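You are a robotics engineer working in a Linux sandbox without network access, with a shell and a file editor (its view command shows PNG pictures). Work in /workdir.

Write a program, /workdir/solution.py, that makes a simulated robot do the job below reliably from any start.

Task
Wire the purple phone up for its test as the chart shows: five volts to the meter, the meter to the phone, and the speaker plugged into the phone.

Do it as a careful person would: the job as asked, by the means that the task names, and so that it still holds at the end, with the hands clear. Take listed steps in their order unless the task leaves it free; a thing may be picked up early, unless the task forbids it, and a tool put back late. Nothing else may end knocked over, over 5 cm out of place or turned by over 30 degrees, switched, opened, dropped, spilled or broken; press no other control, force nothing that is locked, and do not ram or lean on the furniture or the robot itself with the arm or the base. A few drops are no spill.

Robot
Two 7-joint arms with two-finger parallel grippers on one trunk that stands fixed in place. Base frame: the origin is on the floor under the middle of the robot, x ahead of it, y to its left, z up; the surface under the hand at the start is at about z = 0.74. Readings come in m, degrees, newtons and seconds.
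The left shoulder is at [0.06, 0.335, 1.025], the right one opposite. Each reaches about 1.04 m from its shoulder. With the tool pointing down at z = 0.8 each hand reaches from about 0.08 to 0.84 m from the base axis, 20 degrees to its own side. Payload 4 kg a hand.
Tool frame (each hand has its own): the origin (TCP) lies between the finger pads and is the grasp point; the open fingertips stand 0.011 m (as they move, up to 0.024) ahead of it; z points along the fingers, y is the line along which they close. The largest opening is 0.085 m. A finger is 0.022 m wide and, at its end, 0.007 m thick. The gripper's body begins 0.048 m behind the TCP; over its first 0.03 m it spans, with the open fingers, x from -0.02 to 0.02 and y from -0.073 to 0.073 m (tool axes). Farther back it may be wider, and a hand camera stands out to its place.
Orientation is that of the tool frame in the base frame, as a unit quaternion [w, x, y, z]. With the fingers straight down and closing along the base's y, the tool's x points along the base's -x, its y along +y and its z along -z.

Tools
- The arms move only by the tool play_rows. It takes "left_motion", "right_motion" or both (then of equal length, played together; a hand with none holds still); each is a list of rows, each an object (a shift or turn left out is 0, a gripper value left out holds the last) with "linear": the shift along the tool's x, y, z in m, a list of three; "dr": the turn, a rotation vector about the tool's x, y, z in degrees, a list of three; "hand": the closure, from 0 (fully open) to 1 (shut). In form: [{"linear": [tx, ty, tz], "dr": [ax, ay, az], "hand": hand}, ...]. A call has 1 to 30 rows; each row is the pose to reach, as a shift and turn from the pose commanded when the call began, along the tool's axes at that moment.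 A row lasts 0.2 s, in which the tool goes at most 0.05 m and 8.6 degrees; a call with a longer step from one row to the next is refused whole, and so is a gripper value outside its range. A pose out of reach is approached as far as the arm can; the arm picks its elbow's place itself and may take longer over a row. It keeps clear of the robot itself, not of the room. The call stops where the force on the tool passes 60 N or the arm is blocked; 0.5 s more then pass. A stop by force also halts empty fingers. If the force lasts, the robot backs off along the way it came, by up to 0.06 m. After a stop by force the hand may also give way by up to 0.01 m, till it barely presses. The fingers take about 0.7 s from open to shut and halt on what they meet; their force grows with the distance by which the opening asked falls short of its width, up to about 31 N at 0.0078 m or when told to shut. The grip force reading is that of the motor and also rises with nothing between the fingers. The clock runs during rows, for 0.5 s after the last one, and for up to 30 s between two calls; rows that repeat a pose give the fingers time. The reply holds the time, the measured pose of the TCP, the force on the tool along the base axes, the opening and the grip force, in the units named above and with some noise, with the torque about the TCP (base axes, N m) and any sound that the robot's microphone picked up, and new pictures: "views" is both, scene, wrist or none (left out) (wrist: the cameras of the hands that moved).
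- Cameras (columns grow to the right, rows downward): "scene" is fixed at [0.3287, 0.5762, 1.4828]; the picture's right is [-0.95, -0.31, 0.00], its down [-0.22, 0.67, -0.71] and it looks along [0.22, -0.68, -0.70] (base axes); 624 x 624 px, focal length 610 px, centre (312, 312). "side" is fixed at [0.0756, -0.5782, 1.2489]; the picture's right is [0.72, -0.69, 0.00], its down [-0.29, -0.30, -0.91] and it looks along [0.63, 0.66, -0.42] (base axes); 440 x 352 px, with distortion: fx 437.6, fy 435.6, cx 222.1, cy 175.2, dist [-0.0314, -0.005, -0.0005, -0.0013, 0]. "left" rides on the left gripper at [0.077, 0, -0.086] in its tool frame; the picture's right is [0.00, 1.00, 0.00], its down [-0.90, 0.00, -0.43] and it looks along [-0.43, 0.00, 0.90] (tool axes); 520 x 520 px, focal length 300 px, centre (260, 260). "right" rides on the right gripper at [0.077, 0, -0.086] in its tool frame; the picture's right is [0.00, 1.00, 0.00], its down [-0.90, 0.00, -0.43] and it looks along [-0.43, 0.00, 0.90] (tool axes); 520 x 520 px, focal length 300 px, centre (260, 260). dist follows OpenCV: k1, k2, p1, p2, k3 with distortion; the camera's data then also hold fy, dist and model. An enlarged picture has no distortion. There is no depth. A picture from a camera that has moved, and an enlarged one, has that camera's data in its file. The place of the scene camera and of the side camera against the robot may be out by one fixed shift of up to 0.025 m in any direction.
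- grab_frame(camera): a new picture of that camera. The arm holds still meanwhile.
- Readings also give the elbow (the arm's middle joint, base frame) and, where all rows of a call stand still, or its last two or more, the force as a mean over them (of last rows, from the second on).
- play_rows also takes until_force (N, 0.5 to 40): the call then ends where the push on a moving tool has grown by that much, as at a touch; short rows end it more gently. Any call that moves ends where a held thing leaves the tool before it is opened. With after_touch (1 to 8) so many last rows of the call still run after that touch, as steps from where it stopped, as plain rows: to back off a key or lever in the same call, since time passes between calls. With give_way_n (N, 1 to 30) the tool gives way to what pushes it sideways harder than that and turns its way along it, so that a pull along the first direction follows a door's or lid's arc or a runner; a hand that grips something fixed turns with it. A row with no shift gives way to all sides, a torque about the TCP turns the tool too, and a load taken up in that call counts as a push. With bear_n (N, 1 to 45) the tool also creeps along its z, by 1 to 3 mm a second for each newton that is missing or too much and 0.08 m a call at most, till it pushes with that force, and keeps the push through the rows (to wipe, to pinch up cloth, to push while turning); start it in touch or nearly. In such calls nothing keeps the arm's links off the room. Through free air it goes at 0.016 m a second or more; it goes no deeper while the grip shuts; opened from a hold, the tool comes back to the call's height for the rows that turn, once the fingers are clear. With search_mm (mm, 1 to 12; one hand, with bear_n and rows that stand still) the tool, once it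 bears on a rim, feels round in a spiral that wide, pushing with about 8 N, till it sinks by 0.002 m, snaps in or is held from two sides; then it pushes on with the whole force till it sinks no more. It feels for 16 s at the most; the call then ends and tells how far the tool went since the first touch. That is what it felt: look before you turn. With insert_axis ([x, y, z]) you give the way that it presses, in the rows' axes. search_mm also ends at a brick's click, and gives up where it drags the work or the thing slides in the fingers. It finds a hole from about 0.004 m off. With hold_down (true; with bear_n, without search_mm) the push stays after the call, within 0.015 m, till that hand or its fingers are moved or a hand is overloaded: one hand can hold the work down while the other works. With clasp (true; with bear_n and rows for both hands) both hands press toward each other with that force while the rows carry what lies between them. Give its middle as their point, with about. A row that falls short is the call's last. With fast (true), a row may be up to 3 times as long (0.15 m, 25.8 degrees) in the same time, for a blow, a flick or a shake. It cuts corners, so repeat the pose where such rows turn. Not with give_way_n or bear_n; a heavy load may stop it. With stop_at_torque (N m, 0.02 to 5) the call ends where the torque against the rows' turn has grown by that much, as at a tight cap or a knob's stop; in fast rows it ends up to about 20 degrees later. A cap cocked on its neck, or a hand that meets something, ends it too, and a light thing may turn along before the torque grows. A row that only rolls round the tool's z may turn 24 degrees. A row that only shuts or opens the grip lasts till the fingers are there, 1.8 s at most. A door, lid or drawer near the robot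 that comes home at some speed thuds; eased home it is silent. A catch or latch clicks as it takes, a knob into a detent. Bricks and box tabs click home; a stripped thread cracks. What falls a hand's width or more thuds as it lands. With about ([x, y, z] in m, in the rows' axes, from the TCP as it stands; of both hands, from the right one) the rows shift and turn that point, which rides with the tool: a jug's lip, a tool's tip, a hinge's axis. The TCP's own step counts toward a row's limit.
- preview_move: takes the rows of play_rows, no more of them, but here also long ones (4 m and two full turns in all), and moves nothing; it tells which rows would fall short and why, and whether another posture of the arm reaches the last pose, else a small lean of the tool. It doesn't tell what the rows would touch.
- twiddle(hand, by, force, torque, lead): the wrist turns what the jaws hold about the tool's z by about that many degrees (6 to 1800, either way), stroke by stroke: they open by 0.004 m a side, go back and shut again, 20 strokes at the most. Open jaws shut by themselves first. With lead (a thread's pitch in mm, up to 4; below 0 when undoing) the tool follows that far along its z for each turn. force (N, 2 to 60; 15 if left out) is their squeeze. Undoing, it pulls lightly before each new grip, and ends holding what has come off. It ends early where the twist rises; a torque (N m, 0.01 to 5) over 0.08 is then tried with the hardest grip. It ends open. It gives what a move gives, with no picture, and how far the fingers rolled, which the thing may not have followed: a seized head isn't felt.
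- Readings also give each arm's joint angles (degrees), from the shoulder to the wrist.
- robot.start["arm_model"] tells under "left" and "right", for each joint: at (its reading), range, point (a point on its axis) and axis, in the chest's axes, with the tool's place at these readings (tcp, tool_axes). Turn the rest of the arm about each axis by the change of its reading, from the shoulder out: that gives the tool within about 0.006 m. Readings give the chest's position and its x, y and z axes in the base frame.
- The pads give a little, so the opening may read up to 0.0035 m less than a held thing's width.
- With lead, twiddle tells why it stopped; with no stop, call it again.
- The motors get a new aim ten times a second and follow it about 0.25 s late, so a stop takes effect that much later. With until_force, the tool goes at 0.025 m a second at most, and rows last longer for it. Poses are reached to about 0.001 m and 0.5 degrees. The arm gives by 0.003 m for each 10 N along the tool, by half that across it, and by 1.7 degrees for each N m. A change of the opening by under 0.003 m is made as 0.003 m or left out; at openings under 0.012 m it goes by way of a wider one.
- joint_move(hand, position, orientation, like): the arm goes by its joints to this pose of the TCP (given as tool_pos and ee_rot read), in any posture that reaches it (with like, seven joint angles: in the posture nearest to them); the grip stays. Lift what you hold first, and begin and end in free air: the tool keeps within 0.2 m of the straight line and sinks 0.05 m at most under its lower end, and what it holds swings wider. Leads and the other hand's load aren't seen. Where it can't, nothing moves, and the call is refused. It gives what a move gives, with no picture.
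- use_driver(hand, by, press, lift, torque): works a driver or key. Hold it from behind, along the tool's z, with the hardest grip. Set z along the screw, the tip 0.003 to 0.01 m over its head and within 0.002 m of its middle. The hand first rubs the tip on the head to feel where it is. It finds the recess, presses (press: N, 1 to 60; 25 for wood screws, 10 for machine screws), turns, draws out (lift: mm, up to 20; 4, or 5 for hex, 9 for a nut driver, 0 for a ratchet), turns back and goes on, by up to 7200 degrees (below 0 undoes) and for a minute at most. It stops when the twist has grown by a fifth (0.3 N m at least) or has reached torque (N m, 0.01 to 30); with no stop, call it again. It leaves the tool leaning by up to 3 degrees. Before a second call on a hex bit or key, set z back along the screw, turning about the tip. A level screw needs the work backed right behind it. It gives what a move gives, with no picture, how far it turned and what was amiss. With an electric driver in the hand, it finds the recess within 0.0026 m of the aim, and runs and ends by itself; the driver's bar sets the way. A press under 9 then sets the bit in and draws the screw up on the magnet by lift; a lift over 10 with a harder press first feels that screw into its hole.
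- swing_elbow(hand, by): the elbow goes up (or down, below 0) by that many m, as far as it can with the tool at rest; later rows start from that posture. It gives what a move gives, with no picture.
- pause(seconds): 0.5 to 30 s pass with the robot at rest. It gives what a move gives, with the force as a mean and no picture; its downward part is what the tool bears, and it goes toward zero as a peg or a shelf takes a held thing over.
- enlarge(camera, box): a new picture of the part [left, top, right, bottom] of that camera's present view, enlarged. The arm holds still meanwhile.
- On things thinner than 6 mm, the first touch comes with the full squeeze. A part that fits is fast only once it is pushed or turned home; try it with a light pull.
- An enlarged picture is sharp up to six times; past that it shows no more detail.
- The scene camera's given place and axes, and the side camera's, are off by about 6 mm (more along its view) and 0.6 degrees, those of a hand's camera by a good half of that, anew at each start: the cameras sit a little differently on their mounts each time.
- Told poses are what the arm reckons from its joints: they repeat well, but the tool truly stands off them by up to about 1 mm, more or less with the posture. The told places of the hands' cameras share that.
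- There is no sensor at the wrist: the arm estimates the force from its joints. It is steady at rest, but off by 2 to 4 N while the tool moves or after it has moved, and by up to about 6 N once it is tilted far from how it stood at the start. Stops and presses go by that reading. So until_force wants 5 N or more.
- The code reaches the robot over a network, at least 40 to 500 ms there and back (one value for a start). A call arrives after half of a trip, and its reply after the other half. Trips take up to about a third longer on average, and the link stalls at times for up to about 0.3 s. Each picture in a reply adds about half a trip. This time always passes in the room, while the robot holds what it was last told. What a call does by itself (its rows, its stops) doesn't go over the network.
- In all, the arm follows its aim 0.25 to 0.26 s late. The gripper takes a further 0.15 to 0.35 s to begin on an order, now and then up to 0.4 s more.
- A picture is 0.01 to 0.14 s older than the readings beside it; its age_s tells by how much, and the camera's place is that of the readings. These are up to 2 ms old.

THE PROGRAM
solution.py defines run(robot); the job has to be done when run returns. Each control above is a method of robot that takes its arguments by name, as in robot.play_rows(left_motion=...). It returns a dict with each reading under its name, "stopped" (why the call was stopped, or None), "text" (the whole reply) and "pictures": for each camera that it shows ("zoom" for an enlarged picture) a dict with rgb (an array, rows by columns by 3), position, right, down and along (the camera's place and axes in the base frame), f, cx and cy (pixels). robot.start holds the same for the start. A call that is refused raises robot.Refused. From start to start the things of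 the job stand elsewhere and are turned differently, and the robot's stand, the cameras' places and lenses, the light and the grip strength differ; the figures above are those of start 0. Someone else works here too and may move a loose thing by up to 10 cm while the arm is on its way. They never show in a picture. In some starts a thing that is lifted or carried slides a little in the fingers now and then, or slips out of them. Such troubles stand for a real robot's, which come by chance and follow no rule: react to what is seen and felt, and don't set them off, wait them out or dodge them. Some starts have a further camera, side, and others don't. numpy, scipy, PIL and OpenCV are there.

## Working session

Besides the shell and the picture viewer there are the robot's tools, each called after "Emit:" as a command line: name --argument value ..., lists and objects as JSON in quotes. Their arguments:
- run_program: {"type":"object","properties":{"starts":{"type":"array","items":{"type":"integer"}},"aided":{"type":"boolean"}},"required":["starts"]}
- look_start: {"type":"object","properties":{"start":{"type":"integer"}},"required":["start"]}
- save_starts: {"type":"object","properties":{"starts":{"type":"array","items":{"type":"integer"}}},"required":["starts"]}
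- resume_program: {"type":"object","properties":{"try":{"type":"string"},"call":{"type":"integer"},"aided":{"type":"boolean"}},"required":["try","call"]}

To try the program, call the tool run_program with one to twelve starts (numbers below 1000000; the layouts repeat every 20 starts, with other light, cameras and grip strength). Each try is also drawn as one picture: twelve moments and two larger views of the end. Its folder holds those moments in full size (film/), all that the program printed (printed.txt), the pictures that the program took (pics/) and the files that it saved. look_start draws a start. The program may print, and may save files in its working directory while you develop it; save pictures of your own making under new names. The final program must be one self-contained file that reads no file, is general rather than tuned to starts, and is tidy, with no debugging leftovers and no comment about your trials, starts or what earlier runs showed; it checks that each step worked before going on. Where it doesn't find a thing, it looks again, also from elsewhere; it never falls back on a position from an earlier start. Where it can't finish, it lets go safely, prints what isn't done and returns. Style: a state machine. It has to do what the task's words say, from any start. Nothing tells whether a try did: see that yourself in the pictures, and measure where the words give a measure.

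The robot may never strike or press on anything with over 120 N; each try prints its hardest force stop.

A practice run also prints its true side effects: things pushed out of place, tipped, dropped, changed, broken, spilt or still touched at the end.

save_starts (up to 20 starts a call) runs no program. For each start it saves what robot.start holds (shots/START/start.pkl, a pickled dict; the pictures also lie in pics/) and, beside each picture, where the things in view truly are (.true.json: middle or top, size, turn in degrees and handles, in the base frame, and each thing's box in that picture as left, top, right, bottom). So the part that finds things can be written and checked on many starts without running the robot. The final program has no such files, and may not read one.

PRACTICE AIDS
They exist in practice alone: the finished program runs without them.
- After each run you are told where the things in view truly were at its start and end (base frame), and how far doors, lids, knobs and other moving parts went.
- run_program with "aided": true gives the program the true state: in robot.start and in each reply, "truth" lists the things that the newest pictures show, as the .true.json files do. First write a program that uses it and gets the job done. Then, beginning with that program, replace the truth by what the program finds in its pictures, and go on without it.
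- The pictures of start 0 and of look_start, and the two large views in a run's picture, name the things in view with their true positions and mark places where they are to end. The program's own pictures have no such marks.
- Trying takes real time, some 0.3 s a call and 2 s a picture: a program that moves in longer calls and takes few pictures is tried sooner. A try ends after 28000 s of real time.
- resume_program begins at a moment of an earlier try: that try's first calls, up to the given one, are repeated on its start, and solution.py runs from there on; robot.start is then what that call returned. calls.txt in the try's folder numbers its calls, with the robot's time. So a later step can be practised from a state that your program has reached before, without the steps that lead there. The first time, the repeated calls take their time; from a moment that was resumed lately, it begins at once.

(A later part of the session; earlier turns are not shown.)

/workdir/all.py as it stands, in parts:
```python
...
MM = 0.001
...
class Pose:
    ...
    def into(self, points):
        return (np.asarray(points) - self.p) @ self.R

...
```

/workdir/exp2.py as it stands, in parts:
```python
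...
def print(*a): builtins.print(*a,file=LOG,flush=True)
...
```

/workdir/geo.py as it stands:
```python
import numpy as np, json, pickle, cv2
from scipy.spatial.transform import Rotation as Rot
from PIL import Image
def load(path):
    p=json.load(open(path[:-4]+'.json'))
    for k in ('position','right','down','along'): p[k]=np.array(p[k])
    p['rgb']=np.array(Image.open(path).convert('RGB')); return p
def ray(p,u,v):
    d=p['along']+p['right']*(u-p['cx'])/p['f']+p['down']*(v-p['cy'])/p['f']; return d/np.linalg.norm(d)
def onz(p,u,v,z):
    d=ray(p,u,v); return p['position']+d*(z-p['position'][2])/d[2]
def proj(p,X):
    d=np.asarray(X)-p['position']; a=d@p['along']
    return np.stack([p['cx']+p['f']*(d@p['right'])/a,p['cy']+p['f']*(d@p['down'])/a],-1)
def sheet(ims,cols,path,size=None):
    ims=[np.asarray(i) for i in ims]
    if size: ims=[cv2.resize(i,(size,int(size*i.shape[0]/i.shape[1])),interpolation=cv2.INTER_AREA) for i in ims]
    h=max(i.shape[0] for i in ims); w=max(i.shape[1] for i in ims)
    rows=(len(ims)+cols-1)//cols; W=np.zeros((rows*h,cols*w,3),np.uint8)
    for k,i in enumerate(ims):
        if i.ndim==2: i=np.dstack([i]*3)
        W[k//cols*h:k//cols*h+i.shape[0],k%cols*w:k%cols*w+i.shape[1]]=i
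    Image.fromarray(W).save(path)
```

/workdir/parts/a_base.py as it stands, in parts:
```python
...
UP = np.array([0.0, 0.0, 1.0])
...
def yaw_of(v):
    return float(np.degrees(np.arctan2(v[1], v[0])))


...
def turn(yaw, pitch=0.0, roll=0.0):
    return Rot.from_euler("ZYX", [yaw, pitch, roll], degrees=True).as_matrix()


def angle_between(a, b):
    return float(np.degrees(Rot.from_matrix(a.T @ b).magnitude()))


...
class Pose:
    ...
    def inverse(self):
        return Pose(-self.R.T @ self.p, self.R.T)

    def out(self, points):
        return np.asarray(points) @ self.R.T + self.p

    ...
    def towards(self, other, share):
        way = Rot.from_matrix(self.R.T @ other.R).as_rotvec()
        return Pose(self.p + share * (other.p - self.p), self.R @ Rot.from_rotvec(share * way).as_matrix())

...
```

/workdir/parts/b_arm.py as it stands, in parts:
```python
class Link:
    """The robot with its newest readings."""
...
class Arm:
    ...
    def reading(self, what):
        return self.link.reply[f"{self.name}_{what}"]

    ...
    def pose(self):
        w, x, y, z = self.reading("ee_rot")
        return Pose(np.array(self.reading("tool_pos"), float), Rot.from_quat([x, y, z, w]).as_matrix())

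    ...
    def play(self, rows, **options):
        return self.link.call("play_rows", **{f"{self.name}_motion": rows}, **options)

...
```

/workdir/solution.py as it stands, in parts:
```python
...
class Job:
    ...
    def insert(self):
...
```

```bash
cd /workdir && cat parts/d_calib.py parts/e_sockets.py; cat dd.py show.py mk.sh dev.py
```

```text
# ---------------------------------------------------------------- edges

def edge_profiles(image, pixels, normals, reach, breadth):
    """The image's slope along each normal, averaged over breadth pixels to both sides."""
    steps = np.arange(-np.ceil(reach) - 1, np.ceil(reach) + 2)
    tangents = normals[:, ::-1] * [1, -1]
    places = (pixels[:, None, None] + steps[None, :, None, None] * normals[:, None, None]
              + np.linspace(-breadth, breadth, 5)[None, None, :, None] * tangents[:, None, None])
    values = sample(image, places, np.nan).mean(2)
    return steps[1:-1], np.nan_to_num(values[:, 2:] - values[:, :-2]) / 2


def peaks(steps, profiles):
    """Place, to a fraction of a step, and height of each profile's highest point."""
    rows = np.arange(len(profiles))
    best = profiles[:, 1:-1].argmax(1) + 1
    before, top, after = (profiles[rows, best + k] for k in (-1, 0, 1))
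    fraction = np.clip((after - before) / (2 * np.maximum(2 * top - before - after, 1e-9)), -0.5, 0.5)
    return steps[best] + fraction * (steps[1] - steps[0]), top


# ---------------------------------------------------------------- the camera's place on the hand

PAD_HALF_WIDTH = 11 * MM
PAD_FLANK = (1.5 * MM, 6.65 * MM)
PAD_ENDS = (-26.8 * MM, 7.35 * MM)


def fingertip(opening):
    """How far the fingertips stand ahead of the TCP at that opening."""
    return -0.0327 + np.sqrt(0.05715 ** 2 - (opening / 2 - 0.0055) ** 2)


class PadPicture:
    """A picture of one fully open pad, whose light flank has a known place in the tool frame."""

    def __init__(self, view, side):
        self.view = view
        self.image = np.log(blur(view.rgb.mean(2), 1.5) + 12)
        top, end = PAD_ENDS
        inner, outer = (side * (FULL_OPENING / 2 + y) for y in PAD_FLANK)
        edges = []
        for z in np.linspace(top + 2 * MM, end - 3 * MM, 10):
            edges.append(([PAD_HALF_WIDTH, inner, z], [0, -side, 0], [0, 0, 1], True))
        for z in np.linspace(top + 2 * MM, end - 15 * MM, 8):
            edges.append(([PAD_HALF_WIDTH, outer, z], [0, side, 0], [0, 0, 1], True))
        for y in np.linspace(inner, outer, 7)[1:-1]:
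            edges.append(([PAD_HALF_WIDTH, y, top], [0, 0, -1], [0, 1, 0], False))
            edges.append(([PAD_HALF_WIDTH, y, end], [0, 0, 1], [0, 1, 0], False))
        self.points, self.outward, self.along, self.darkens = (np.array(column) for column in zip(*edges))

    def outline(self, mount):
        """Where the flank's edges would show with the camera at mount, and their outward normals."""
        self.view.pose = mount
        pixels = self.view.project(self.points)
        normals = unit(self.view.project(self.points + self.along * MM) - pixels)[:, ::-1] * [1, -1]
        outward = self.view.project(self.points + self.outward * MM) - pixels
        return pixels, normals * np.sign((outward * normals).sum(1))[:, None]

    def scores(self, mount, shifts):
        """How well the edges match for each shift of the camera."""
        normals = self.outline(mount)[1]
        pixels = self.view.project(self.points - shifts[:, None])
        slope = np.gradient(blur(self.image, 3.0))[::-1]
        falls = -sum(sample(slope[k], pixels) * normals[:, k] for k in (0, 1))
        return np.clip(np.where(self.darkens, falls, np.abs(falls)), -0.025, 0.025).sum(1)

    def measure(self, mount, reach):
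        """The edges as found one by one within reach pixels, with weights."""
        pixels, normals = self.outline(mount)
        steps, slopes = edge_profiles(self.image, pixels, normals, reach, 3.0)
        offsets, heights = peaks(steps, np.where(self.darkens[:, None], -slopes, np.abs(slopes)))
        return pixels + offsets[:, None] * normals, normals, np.clip(heights / 0.03, 0, 1)


def fit_mount(pads, told):
    """The camera's true place in the tool frame, from pictures of both pads, or None."""
    def misses(shift):
        mount = told.shifted(shift * MM)
        return np.concatenate([((pad.outline(mount)[0] - pixels) * normals).sum(1) * weights
                               for pad, (pixels, normals, weights) in zip(pads, found)] + [shift / 4.0])

    shift = np.zeros(3)
    for reach, step in ((10.0, 0.8), (2.0, 0.25)):
        shifts = shift + grid(*[np.arange(-reach, reach + step / 2, step)] * 3).reshape(-1, 3)
        shift = shifts[sum(pad.scores(told, shifts * MM) for pad in pads).argmax()]
    for reach in (5, 3, 3):
        found = [pad.measure(told.shifted(shift * MM), reach) for pad in pads]
        shift = least_squares(misses, shift, loss="soft_l1").x
    clear = min(weights[pad.darkens].mean() for pad, (_, _, weights) in zip(pads, found))
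    return told.shifted(shift * MM) if clear > 0.7 and np.median(np.abs(misses(shift))) < 1.5 else None


# ---------------------------------------------------------------- devices and their sockets

RIMS = {"barrel": (7.3, 7.3, True), "wide": (14.2, 6.6, False), "narrow": (10.4, 4.7, False), "jack": (5.4, 5.4, True)}
SOCKET_HEIGHT = 42.7 * MM
FACE_PIXEL = 0.25 * MM


@dataclass
class Device:
    """A device with two sockets; its pose lies between them, with x into its face and y to the left."""
    name: str
    rims: tuple
    spacing: float
    pose: Pose = None

    def socket(self, side):
        return self.pose @ Pose(np.array([0.0, side * self.spacing / 2, 0.0]), np.eye(3))


def face_points(pose, half_width, half_height):
    """The points of a face as a picture taken square on would hold them."""
    rows, columns = (np.arange(-half, half, FACE_PIXEL) for half in (half_height, half_width))
    down, right = np.moveaxis(grid(rows, columns), -1, 0)
    return pose.out(np.stack([np.zeros_like(down), -right, -down], -1))


def light_lines(view, points, width):
    """How much lighter than their surroundings the strokes up to that width are at those points."""
    grey = sample(blur(view.rgb[..., 1:].mean(2), 0.7), view.project(points)).astype(np.float32)
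    size = int(width / FACE_PIXEL) | 1
    return cv2.morphologyEx(np.log(grey + 25), cv2.MORPH_TOPHAT, cv2.getStructuringElement(cv2.MORPH_ELLIPSE, (size, size)))


def rim_likeness(lines, rim):
    """For each place, how much the lines around it look like that socket's rim, up to 1."""
    width, height, is_round = RIMS[rim]
    reach = [int((size / 2 + 3) * MM / FACE_PIXEL) for size in (height, width)]
    place = np.abs(grid(*(np.arange(-r, r + 1) for r in reach))) * FACE_PIXEL / MM
    gap = np.linalg.norm(place, axis=-1) - width / 2 if is_round else (place - [height / 2, width / 2]).max(-1)
    pattern = np.exp(-0.5 * (gap / 0.5) ** 2).astype(np.float32)
    pattern = (pattern - pattern.mean()) / pattern.std()
    size = pattern.shape[::-1]
    spread = np.sqrt(np.maximum(cv2.blur(lines ** 2, size) - cv2.blur(lines, size) ** 2, 0))
    return cv2.filter2D(lines, -1, pattern / pattern.size) / (spread + 0.01)


def socket_pixels(view, device, pose, reach, slack):
    """Where the left and right sockets show, supposing the face is near pose, and how surely."""
    points = face_points(pose, device.spacing / 2 + reach + 12 * MM, reach + 8 * MM)
    lines = light_lines(view, points, 2.5 * MM)
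    left, right = (rim_likeness(lines, rim) for rim in device.rims)
    apart, play = int(round(device.spacing / FACE_PIXEL)), int(slack / FACE_PIXEL)
    partner = cv2.dilate(right, np.ones((2 * play + 1, 2 * play + 1), np.uint8))[:, apart:]
    both = np.minimum(left[:, :-apart], partner) + 0.3 * (left[:, :-apart] + partner)
    row, column = np.unravel_index(both.argmax(), both.shape)
    near = np.zeros_like(right)
    near[max(row - play, 0):row + play + 1, max(column + apart - play, 0):column + apart + play + 1] = 1
    places = [(row, column), np.unravel_index((right * near).argmax(), right.shape)]
    return [view.project(points[place]) for place in places], min(left[places[0]], right[places[1]])


def locate_face(views, device, guess):
    """The device's pose from pictures of its face, or None where they don't agree on it."""
    tries = [guess.nudged([depth, 0, 0, 0, 0, 0]) for depth in (-30, -15, 0, 15, 30)]
    for reach, slack in ((45 * MM, 4 * MM), (6 * MM, 2 * MM), (4 * MM, 1.5 * MM)):
        pixels, likeness = zip(*(max((socket_pixels(view, device, pose, reach, slack) for pose in tries),
                                     key=lambda found: found[1]) for view in views))
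        (left, left_miss), (right, right_miss) = (triangulate(views, column) for column in zip(*pixels))
        tries = [Pose((left + right) / 2, turn(yaw_of(left - right) - 90))]
        if np.linalg.norm(tries[0].p - guess.p) > 0.08 or abs(wrap(tries[0].yaw - guess.yaw)) > 25:
            return None
    agree = max(left_miss, right_miss, abs(np.linalg.norm(left - right) - device.spacing)) < 2 * MM
    return tries[0] if agree and min(likeness) > 0.45 else None


def fit_camera_turn(arm, views, device):
    """The camera's mount, turned about the pads so that near and far pictures agree on the sockets."""
    pixels, likeness = zip(*(socket_pixels(view, device, device.pose, 12 * MM, 2 * MM) for view in views))
    pivot = Pose(np.array([PAD_HALF_WIDTH, 0.0, -9 * MM]), np.eye(3))

    def mounted(step):
        mount = pivot.nudged(np.r_[0, 0, 0, step]) @ pivot.inverse() @ arm.mount
        for view in views:
            view.pose = view.told @ arm.told_mount.inverse() @ mount
        return mount

    def misses(step):
        mounted(step)
        points = np.array([triangulate(views, column)[0] for column in zip(*pixels)])
        errors = [(view.project(points) - seen).ravel() / view.scale(points[0]) for view, seen in zip(views, pixels)]
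        return np.r_[np.concatenate(errors) / (0.25 * MM), step / 0.5]

    step = least_squares(misses, np.zeros(3)).x
    return mounted(step if min(likeness) > 0.4 and np.abs(step).max() < 2.5 else np.zeros(3))


def label_width(view, socket):
    """How wide the writing under a socket is."""
    lines = light_lines(view, face_points(socket.shifted(-17 * MM * UP), 20 * MM, 6 * MM), 3 * MM)
    written = np.flatnonzero((lines > 0.5 * np.percentile(lines, 99)).sum(0) >= 3)
    return np.ptp(written) * FACE_PIXEL if len(written) else 0.0
from dev import *
from geo import sheet
import pickle, glob
np.set_printoptions(suppress=True,precision=4,linewidth=170)
def mkview(d,corr=None):
    R=d['told'][1]; v=View(dict(rgb=d['rgb'],position=d['told'][0],right=R[:,0],down=R[:,1],along=R[:,2],f=d['f'],cx=d['centre'][0]+.5,cy=d['centre'][1]+.5),corr); return v
def data(pattern='*'):
    for f in sorted(glob.glob(f'/workdir/runs/{pattern}/data.pkl')): yield f.split('/')[-2],pickle.load(open(f,'rb'))
def lab(i,t):
    i=np.ascontiguousarray(np.clip(i,0,255).astype('uint8')[::-1,::-1]); cv2.putText(i,t,(3,22),0,.8,(255,255,0),2); return i
def mounts(D):
    out={}
    for h in ('left','right'):
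        told=Pose(*D[h+'_pad0']['mount']); m=fit_mount([PadPicture(mkview(D[f'{h}_pad{s}']),s) for s in (-1,1)],told)
        out[h]=None if m is None else told.inverse()@m
    return out
def views(D,C,*keys): return [mkview(D[k],C[D[k]['arm']]) for k in keys]
def data2(pattern='*'):
    for f in sorted(glob.glob(f'/workdir/runs/{pattern}/data2.pkl')):
        D=pickle.load(open(f,'rb'))
        if 'devices' not in D: continue
        D['bench']=Bench(*(Device('',(),0,Pose(p,np.eye(3))) for p in D['devices']))
        yield f.split('/')[-2],D
import sys,glob
from geo import *
# show.py run pattern cols [size] [indices]
f=sorted(glob.glob(f'runs/{sys.argv[1]}*/pics/*{sys.argv[2]}*.png'))
if len(sys.argv)>5: f=eval('f['+sys.argv[5]+']') if ':' in sys.argv[5] else [f[int(i)] for i in sys.argv[5].split(',')]
ims=[]
for x in f:
    i=load(x)['rgb']; i=np.ascontiguousarray(i if 'scene' in x or 'side' in x else i[::-1,::-1]); cv2.putText(i,x.split('/')[-1][:-4],(3,20),0,.7,(255,255,0),2); ims.append(i)
sheet(ims,int(sys.argv[3]),'v/a.png',int(sys.argv[4]) if len(sys.argv)>4 else None); print(len(f))
#!/bin/bash
# mk.sh [extra files]: builds solution.py
cd /workdir; cat parts/*.py "$@" > solution.py
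import sys,glob
src=''.join(open(f).read() for f in sorted(glob.glob('/workdir/parts/*.py')))
exec(compile(src,'/workdir/all.py','exec')); open('/workdir/all.py','w').write(src)
```

```bash
cd /workdir && head -c 9000 runs/012_start60/calls.txt | cut -c1-220 | sed -n 1,100p | tail -50; ls runs/012_start60/film
```

```text
51 79.0 s play_rows
52 80.8 s play_rows
53 81.0 s enlarge
54 81.2 s enlarge
55 81.4 s enlarge
56 86.2 s play_rows
57 86.3 s enlarge
58 87.4 s play_rows
59 88.3 s play_rows
60 89.2 s play_rows
61 92.3 s play_rows
62 93.1 s play_rows
63 94.6 s play_rows
64 94.7 s enlarge
65 97.9 s play_rows
66 98.0 s enlarge
67 99.2 s play_rows
68 100.0 s play_rows
69 100.9 s play_rows
70 109.6 s play_rows
71 111.8 s play_rows
72 112.0 s enlarge
73 114.3 s play_rows
74 115.6 s play_rows
75 116.7 s play_rows
76 119.3 s play_rows
77 119.4 s enlarge
78 119.6 s enlarge
79 124.2 s play_rows
80 126.3 s play_rows
81 128.9 s play_rows
82 129.0 s enlarge
83 129.3 s enlarge
84 133.8 s play_rows
85 135.2 s play_rows
86 137.1 s play_rows
87 137.2 s enlarge
88 137.4 s enlarge
89 142.5 s play_rows
90 144.6 s play_rows
91 147.2 s play_rows
92 147.3 s enlarge
93 147.5 s enlarge
94 152.0 s play_rows
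95 153.3 s play_rows
96 155.2 s play_rows
97 155.3 s enlarge
98 155.6 s enlarge
99 160.2 s play_rows
100 161.7 s play_rows
00_0s.png
01_14s.png
02_25s.png
03_42s.png
04_56s.png
05_75s.png
06_86s.png
07_98s.png
08_116s.png
09_143s.png
10_160s.png
11_177s.png
```

View /workdir/runs/012_start60/film.png

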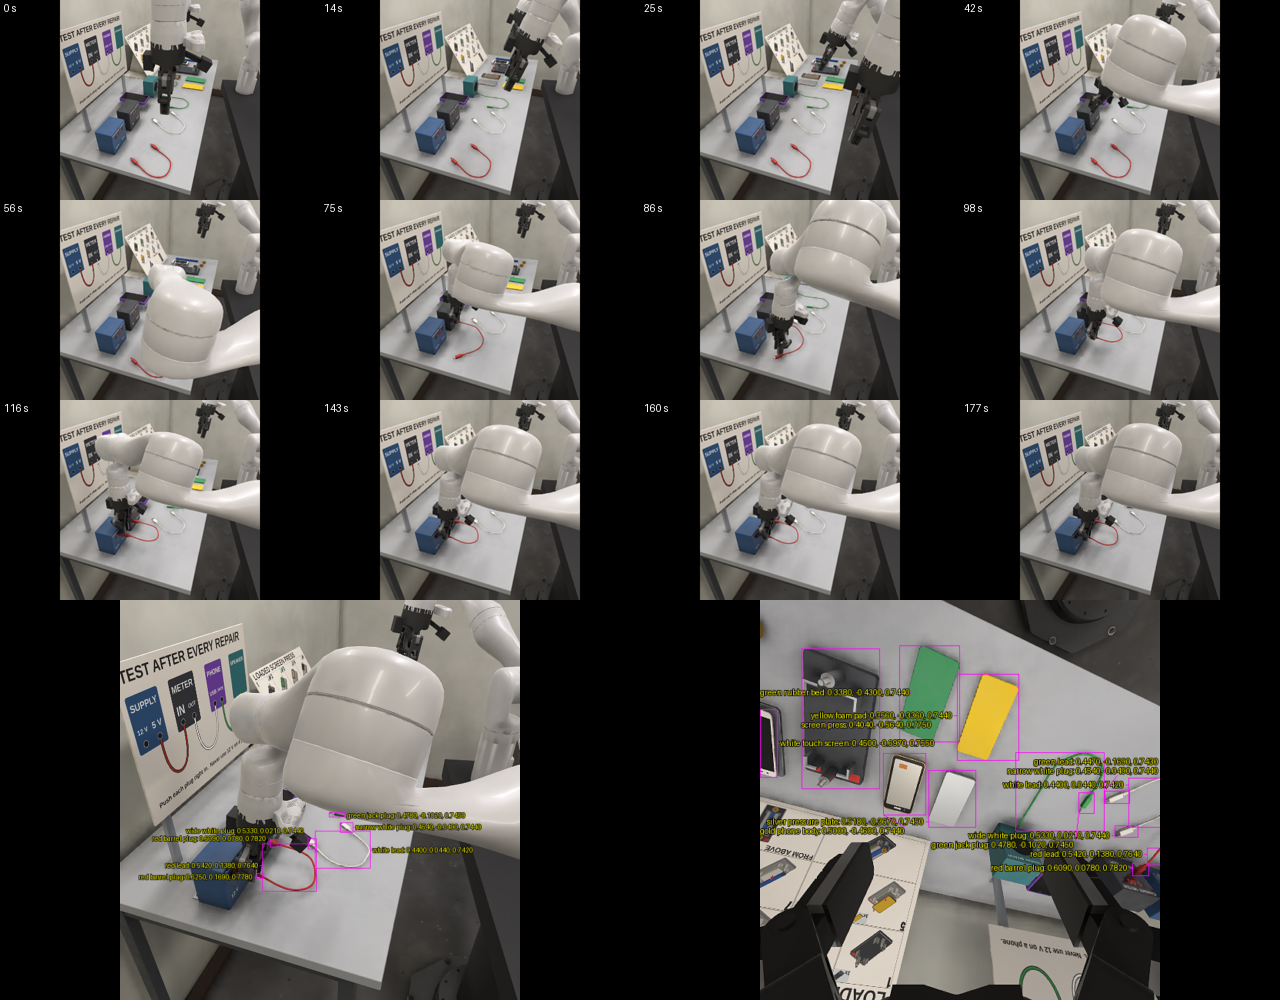

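```bash
cd /workdir && cat > exp4.py <<'E'
def run(robot):
    import numpy as np
    print(robot.start['text'][:1500])
    ax=None
    from scipy.spatial.transform import Rotation as Rot
    w,x,y,z=robot.start['left_ee_rot']; R=Rot.from_quat([x,y,z,w]).as_matrix()
    h=np.array([-R[0,0],-R[1,0],0]); h/=np.linalg.norm(h)
    ax=(R.T@h).tolist()
    def show(t,r): print(t, r['left_tool_pos'], r['left_wrist_force'], r['left_ft_torque'], r['stopped'], [l for l in r['text'].split('\n') if not l.startswith(('left_','right_','chest','time'))])
    r=robot.play_rows(left_motion=[{}]*8,bear_n=34,insert_axis=ax); show('bear',r)
    r=robot.pause(seconds=1); show('pause',r)
    r=robot.play_rows(left_motion=[{}]*2); show('still',r)
    r=robot.play_rows(left_motion=[{'hand':0.78}]*2); show('open',r)
    r=robot.play_rows(left_motion=[{}]*2); show('still',r)
    r=robot.play_rows(left_motion=[{'linear':[0,0,-0.015]},{'linear':[0,0,-0.03]}]); show('up',r)
E
cp exp4.py solution.py
python3 - <<'E'
import pickle,sys
sys.path.insert(0,'/workdir')
from geo import sheet
import numpy as np, cv2
D=pickle.load(open('/workdir/runs/012_start60/data3.pkl','rb'))
ims=[]
for d in D:
    i=np.ascontiguousarray(d['rgb'][::-1,::-1]); cv2.putText(i,d['tag'],(3,22),0,.8,(255,255,0),2); ims.append(i)
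sheet(ims,4,'/workdir/v/a.png',380)
E
```

```text
(no output)
```

Emit:
resume_program --try "012_start60" --call 70

```text
start 60: the program ran to its end; ended at 119 s after 6 calls; force stops 0; side effects: none; picture: runs/013_start60/film.png
truly, at the start (base frame, m): red lead middle [0.48, 0.267, 0.742]; red barrel plug middle [0.572, 0.259, 0.745], turned -127.0 degrees; red barrel plug middle [0.511, 0.18, 0.745], turned -127.0 degrees; white lead middle [0.44, 0.044, 0.742]; wide white plug middle [0.533, 0.021, 0.744], turned -138.0 degrees; narrow white plug middle [0.454, -0.049, 0.744], turned -138.0 degrees; green lead middle [0.447, -0.169, 0.743]; green jack plug middle [0.478, -0.102, 0.745], turned -94.0 degrees; yellow foam pad middle [0.356, -0.336, 0.744], turned -99.0 degrees; silver pressure plate middle [0.518, -0.367, 0.745], turned -101.0 degrees
truly, at the end (base frame, m): red lead middle [0.54, 0.138, 0.778]; red barrel plug middle [0.624, 0.169, 0.783], turned -101.0 degrees; red barrel plug middle [0.609, 0.078, 0.782], turned -101.0 degrees; white lead middle [0.44, 0.044, 0.742]; wide white plug middle [0.533, 0.021, 0.744], turned -138.0 degrees; narrow white plug middle [0.454, -0.049, 0.744], turned -138.0 degrees; green lead middle [0.447, -0.169, 0.743]; green jack plug middle [0.478, -0.102, 0.745], turned -94.0 degrees; yellow foam pad middle [0.356, -0.336, 0.744], turned -99.0 degrees; green rubber bed middle [0.338, -0.43, 0.744], turned -103.0 degrees; silver pressure plate middle [0.518, -0.367, 0.745], turned -101.0 degrees; gold phone body middle [0.5, -0.46, 0.744], turned -100.0 degrees; screen press middle [0.404, -0.564, 0.775], turned -101.0 degrees; white touch screen middle [0.45, -0.697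, 0.755], turned -102.0 degrees
time_s: 109.6
left_tool_pos: [0.6187, 0.1694, 0.8073]
left_ee_rot: [0.009, 0.098, 0.995, 0.007]
left_wrist_force: [-1.9, 0.4, -1.9]
left_mean force: [-12.61, 3.57, -0.44]
left_ft_torque: [-0.23, -0.17, -0.08]
left_gripper_width: 0.0109
left_gripper_force: 26.5
left_joint angles: [-12.3, 69.8, -70.7, 74.3, 66.2, 78.0, 135.1]
left_elbow: [0.442, 0.4229, 1.1761]
right_tool_pos: [0.3394, -0.38, 1.0496]
right_ee_rot: [0.086, -0.085, 0.993, 0.007]
right_wrist_force: [-0.5, 1.7, -0.8]
right_mean force: [-0.54, 1.48, -0.77]
right_ft_torque: [-0.28, -0.03, -0.03]
right_gripper_width: 0.0851
right_gripper_force: 0.0
right_joint angles: [-70.2, 56.4, -131.8, 114.0, 48.5, 100.6, 127.1]
right_elbow: [0.163, -0.6628, 1.2621]
left joints allow a turn about the tool's z of: [40.0, -360.0]
the left tool went since the first touch: [0.0071, -0.0016, 0.0026]
chest position: [-0.0, 0.0, 1.025]
chest axes: [[1.0, 0.0, 0.0], [0.0, 1.0, 0.0], [0.0, 0.0, 1.0]]
stopped in row 3 (left hand): it sank and bears again, or is held from two sides; the commanded pose is now the measured one
bear [0.6235, 0.1685, 0.8051] [-28.7, 8.7, 3.9] [-0.22, -0.13, 0.21] None ["left joints allow a turn about the tool's z of: [40.0, -360.0]"]
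pause [0.6238, 0.1684, 0.8049] [-26.6, 7.9, 3.9] [-0.2, 0.1, 0.2] None []
still [0.6238, 0.1684, 0.8049] [-27.1, 7.9, 3.7] [-0.24, -0.1, 0.27] None ["left joints allow a turn about the tool's z of: [40.0, -360.0]"]
open [0.6238, 0.1684, 0.8049] [-0.8, 1.0, 0.4] [-0.31, -0.01, 0.06] None ["left joints allow a turn about the tool's z of: [40.0, -360.0]"]
still [0.6238, 0.1684, 0.8049] [-0.8, 0.9, 0.3] [-0.29, 0.0, 0.05] None ["left joints allow a turn about the tool's z of: [40.0, -360.0]"]
up [0.6286, 0.1667, 0.8316] [-12.2, 3.7, -7.2] [-0.38, -0.07, 0.12] None ["left joints allow a turn about the tool's z of: [40.0, -360.0]"]
```

View /workdir/v/a.png

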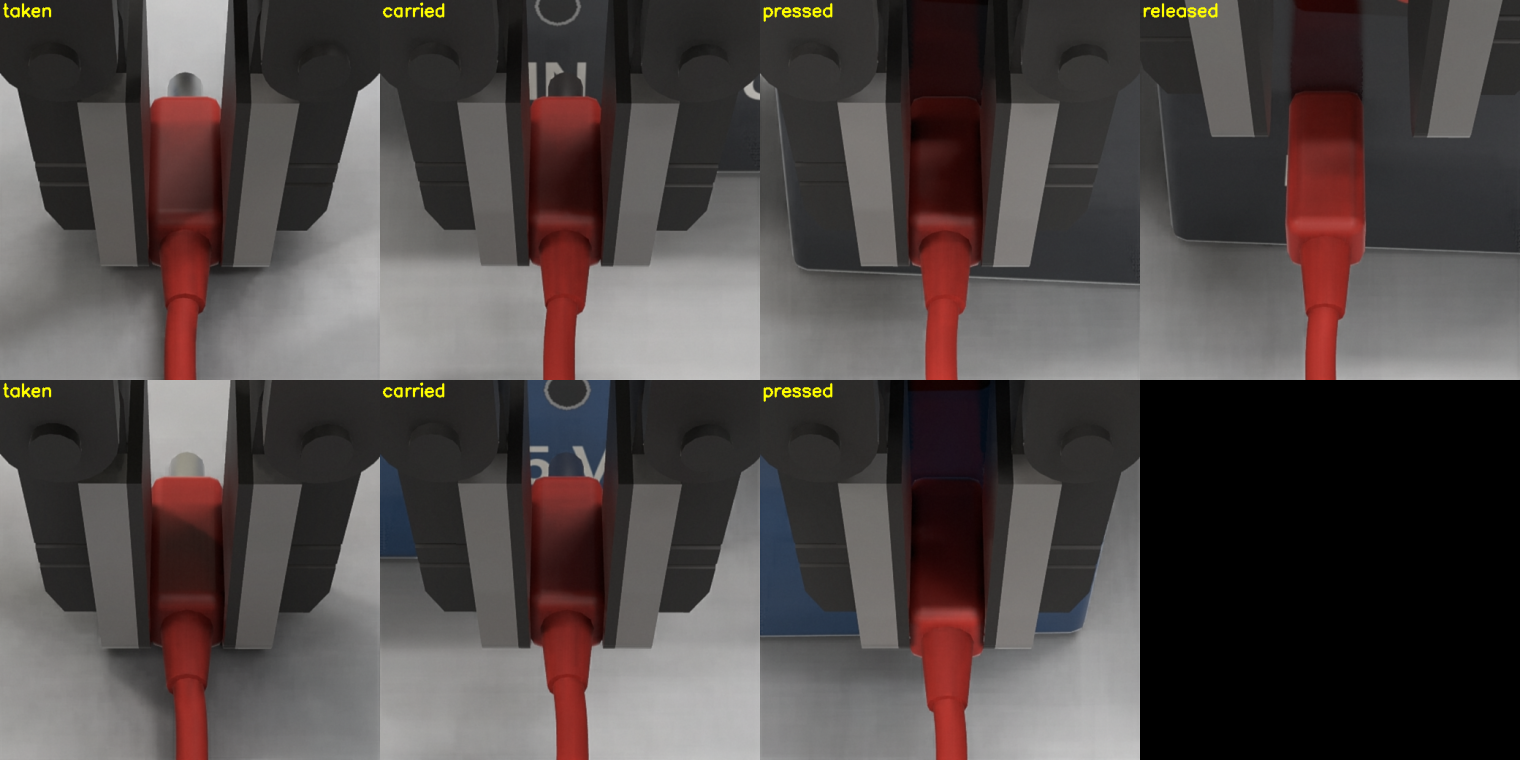

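```bash
cd /workdir && python3 - <<'E'
import pickle
from dev import *
np.set_printoptions(suppress=True,precision=4,linewidth=170)
D=pickle.load(open('/workdir/runs/012_start60/data3.pkl','rb'))
for d in D:
    P=Pose(*d['tool']); S=Pose(*d['socket']); z=S.R.T@P.R[:,2]
    T=[t for t in d['truth'] if 'barrel' in t['name']]
    print(d['tag'],S.into(P.p)/MM,np.degrees(np.arcsin(z[:2])),d['opening'],[(S.into(t['centre'])/MM).round(1) for t in T],[t['tilt'] for t in T])
E
cat runs/013_start60/calls.txt | tail -12
```

```text
taken [-132.5604   85.0791  -17.4156] [ 9.3015 -3.8352] 0.0109 [array([-81.8, 171.2, -39. ]), array([-126.9,   82.2,  -38. ])] [90, 90]
carried [-49.4583  -0.7363  20.8844] [ 9.8227 -0.3635] 0.0109 [array([-90.3, 146.2, -38. ]), array([-42.9,  -0.5,  -0. ])] [90, 90]
pressed [-17.2954   1.4451  20.0844] [ 7.6486 -3.957 ] 0.0109 [array([-88. , 144.6, -39. ]), array([-11.5,   0.4,  -1. ])] [90, 88]
released [-17.4124   1.5245  50.0844] [ 7.6333 -3.8506] 0.0166 [array([-88. , 144.6, -39. ]), array([-11.5,   0.4,  -1. ])] [90, 88]
taken [-94.3045  47.4059 -17.2156] [6.9506 6.9773] 0.0109 [array([-89.3,  53.1, -38. ]), array([-12.6, -92.1,  -1. ])] [90, 88]
carried [-49.833   -0.3902  20.7844] [10.1244  0.1525] 0.0109 [array([-42.5,  -0.1,  -1. ]), array([-12.6, -92.1,  -1. ])] [90, 88]
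pressed [-14.9832  -0.5456  20.4844] [0.4866 0.9656] 0.0109 [array([-13.8,  -0.7,  -1. ]), array([-12.6, -92.1,  -2. ])] [87, 89]
65 97.9 s play_rows
66 98.0 s enlarge
67 99.2 s play_rows
68 100.0 s play_rows
69 100.9 s play_rows
70 109.6 s play_rows
71 112.1 s play_rows
72 113.7 s pause
73 114.8 s play_rows
74 117.1 s play_rows
75 118.1 s play_rows
76 119.2 s play_rows
```

```bash
cd /workdir && cat > exp4.py <<'E'

def run(robot):
    np.set_printoptions(suppress=True,precision=2,linewidth=170)
    L=open('log.txt','w')
    link=Link(robot)
    class A(Arm):
        def __init__(s): s.link,s.name=link,'left'
    arm=A(); P0=arm.pose
    S=Pose(P0.p,turn(yaw_of(np.cross(P0.R[:,1],UP))))
    cmd=P0
    def go(x,y,z,n=1,**k):
        nonlocal cmd
        goal=Pose(S.out(np.array([x,y,z])*MM),P0.R); rows=[]
        for i in range(1,n+1):
            r=cmd.inverse()@cmd.towards(goal,i/n); rows.append({'linear':r.p.tolist()})
        r=arm.play(rows,**k); cmd=goal
        return r
    def show(t,r):
        T=[t for t in r.get('truth') or [] if 'barrel' in t['name']]
        print(t,S.into(arm.pose.p)/MM,S.R.T@arm.reading('wrist_force'),round(angle_between(arm.pose.R,P0.R),1),r['stopped'],[l for l in r['text'].split('\n') if 'heard' in l],file=L,flush=True)
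    for y,z in ((0,-1),(1,-1),(2,-1),(3,-1),(4,-1),(-1,-1),(-2,-1),(-3,-1),(-4,-1),(0,0),(0,1),(0,2),(0,3),(0,-2),(0,-3),(0,-4),(0,-5)):
        go(0,y,z); r=go(8,y,z,8); show(('off',y,z),r); r=go(0,y,z,3)
    go(0,0,-1)
    for x in range(4,26):
        r=go(x,0,-1,1,**({'views':'wrist'} if x in(12,25) else {})); show(x,r)
        if 'snap' in r['text']: break
    r=go(x+1,0,-1,1); show(x+1,r)
    for k in range(x,x-9,-1):
        r=go(k,0,-1,1); show(k,r)
E
cat parts/a_base.py parts/b_arm.py exp4.py > solution.py
```

```text
(no output)
```

Emit:
resume_program --try "012_start60" --call 69

```text
start 60: the program ran to its end; ended at 199 s after 79 calls; force stops 0; side effects: tr red a is still touched; picture: runs/014_start60/film.png
truly, at the start (base frame, m): red lead middle [0.48, 0.267, 0.742]; red barrel plug middle [0.572, 0.259, 0.745], turned -127.0 degrees; red barrel plug middle [0.511, 0.18, 0.745], turned -127.0 degrees; white lead middle [0.44, 0.044, 0.742]; wide white plug middle [0.533, 0.021, 0.744], turned -138.0 degrees; narrow white plug middle [0.454, -0.049, 0.744], turned -138.0 degrees; green lead middle [0.447, -0.169, 0.743]; green jack plug middle [0.478, -0.102, 0.745], turned -94.0 degrees; yellow foam pad middle [0.356, -0.336, 0.744], turned -99.0 degrees; silver pressure plate middle [0.518, -0.367, 0.745], turned -101.0 degrees
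truly, at the end (base frame, m): red lead middle [0.541, 0.138, 0.773]; red barrel plug middle [0.626, 0.168, 0.782], turned -101.0 degrees; red barrel plug middle [0.609, 0.078, 0.782], turned -101.0 degrees; white lead middle [0.44, 0.044, 0.742]; wide white plug middle [0.533, 0.021, 0.744], turned -138.0 degrees; narrow white plug middle [0.454, -0.049, 0.744], turned -138.0 degrees; green lead middle [0.447, -0.169, 0.743]; green jack plug middle [0.478, -0.102, 0.745], turned -94.0 degrees; yellow foam pad middle [0.356, -0.336, 0.744], turned -99.0 degrees; green rubber bed middle [0.338, -0.43, 0.744], turned -103.0 degrees; silver pressure plate middle [0.518, -0.367, 0.745], turned -101.0 degrees; gold phone body middle [0.5, -0.46, 0.744], turned -100.0 degrees; screen press middle [0.404, -0.564, 0.775], turned -101.0 degrees; white touch screen middle [0.45, -0.697, 0.755], turned -102.0 degrees
```

```bash
cd /workdir && cat runs/014*/log.txt
```

```text
('off', 0, -1) [ 5.61 -0.   -1.9 ] [-6.12  1.53  1.1 ] 0.3 None []
('off', 1, -1) [ 5.92  0.98 -1.5 ] [-5.77  0.79  0.2 ] 0.3 None []
('off', 2, -1) [ 5.73  1.45 -1.7 ] [-6.53  0.02  1.5 ] 0.5 None []
('off', 3, -1) [ 5.36  1.78 -1.8 ] [-5.51  1.55 -0.3 ] 0.5 None []
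('off', 4, -1) [ 4.16  3.68 -0.8 ] [-11.1    1.97   2.6 ] 0.7 None []
('off', -1, -1) [ 5.65 -0.71 -1.4 ] [-9.1   1.14  0.5 ] 0.5 None []
('off', -2, -1) [ 5.51 -1.04 -1.8 ] [-9.16  2.46  2.6 ] 0.5 None []
('off', -3, -1) [ 4.78 -2.   -1.8 ] [-8.84  1.4   0.4 ] 0.6 None []
('off', -4, -1) [ 4.49 -3.59 -1.1 ] [-8.31  0.79  1.8 ] 0.5 None []
('off', 0, 0) [ 5.57  0.19 -0.8 ] [-6.75  1.1   0.3 ] 0.5 None []
('off', 0, 1) [ 5.02  0.39 -0.4 ] [-7.94  1.99 -0.9 ] 0.6 None []
('off', 0, 2) [4.26 0.64 2.1 ] [-8.96  1.48  0.5 ] 0.5 None []
('off', 0, 3) [4.3  0.45 3.4 ] [-9.35 -0.13  0.8 ] 0.6 None []
('off', 0, -2) [ 5.51 -0.02 -2.4 ] [-5.84  1.18  1.1 ] 0.3 None []
('off', 0, -3) [ 5.79  0.13 -3.2 ] [-7.41  1.89  0.8 ] 0.3 None []
('off', 0, -4) [ 5.08  0.6  -3.8 ] [-7.92  0.36  1.2 ] 0.3 None []
('off', 0, -5) [ 4.39  0.47 -4.6 ] [-8.61  1.75  0.8 ] 0.5 None []
4 [ 3.59  0.41 -1.  ] [-1.23  1.08 -2.3 ] 0.2 None []
5 [ 4.59  1.02 -0.8 ] [-1.76  1.18 -1.5 ] 0.1 None []
6 [ 4.81  0.45 -1.  ] [-5.16  0.81 -1.3 ] 0.3 None []
7 [ 5.47  0.68 -1.  ] [-6.69  0.3  -0.9 ] 0.3 None []
8 [ 5.71  0.53 -1.2 ] [-8.77  1.01 -0.5 ] 0.3 None []
9 [ 6.28  0.23 -1.4 ] [-9.39  1.6  -0.1 ] 0.5 None []
10 [ 6.59  0.19 -1.6 ] [-10.12   1.66  -0.1 ] 0.5 None []
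11 [ 7.35  0.45 -2.  ] [-10.33   0.69   0.3 ] 0.7 None []
12 [ 7.45  0.47 -1.9 ] [-10.71   0.52  -0.4 ] 0.7 None []
13 [ 7.94  0.05 -1.9 ] [-12.24   1.54   0.1 ] 0.8 None []
14 [ 8.24  0.11 -1.8 ] [-14.41   1.72   1.  ] 0.9 None []
15 [ 8.34  0.13 -1.8 ] [-14.9    1.62   0.8 ] 1.0 None []
16 [ 8.57  0.48 -1.9 ] [-16.38   0.82   1.6 ] 1.0 None []
17 [ 9.1   0.39 -1.9 ] [-18.71   1.27   2.  ] 1.3 None []
18 [ 9.51  0.37 -1.9 ] [-19.87   1.45   3.7 ] 1.2 None []
19 [ 9.94  0.25 -1.8 ] [-23.73   1.39   5.8 ] 1.3 None []
20 [12.94  0.54 -1.8 ] [-19.98   1.02   4.1 ] 1.2 None ['heard: snap']
21 [14.08  0.46 -1.9 ] [-19.59   2.11   4.4 ] 1.2 None []
20 [14.08  0.46 -2.  ] [-16.18   1.37   3.3 ] 0.9 None []
19 [14.08  0.46 -2.  ] [-13.55   1.48   1.4 ] 0.9 None []
18 [13.96  0.54 -2.1 ] [-10.35   0.28   0.3 ] 0.7 None []
17 [13.96  0.54 -2.1 ] [-8.33  0.38 -0.1 ] 0.6 None []
16 [13.87  0.52 -2.2 ] [-6.31  0.48 -0.6 ] 0.6 None []
15 [13.87  0.52 -2.3 ] [-3.96 -0.59 -1.8 ] 0.4 None []
14 [13.87  0.52 -2.3 ] [-3.98 -0.49 -2.  ] 0.4 None []
13 [13.87  0.52 -2.3 ] [-1.9  -0.18 -3.1 ] 0.3 None []
12 [13.77  0.5  -2.3 ] [ 0.84  0.37 -4.1 ] 0.2 None []
```

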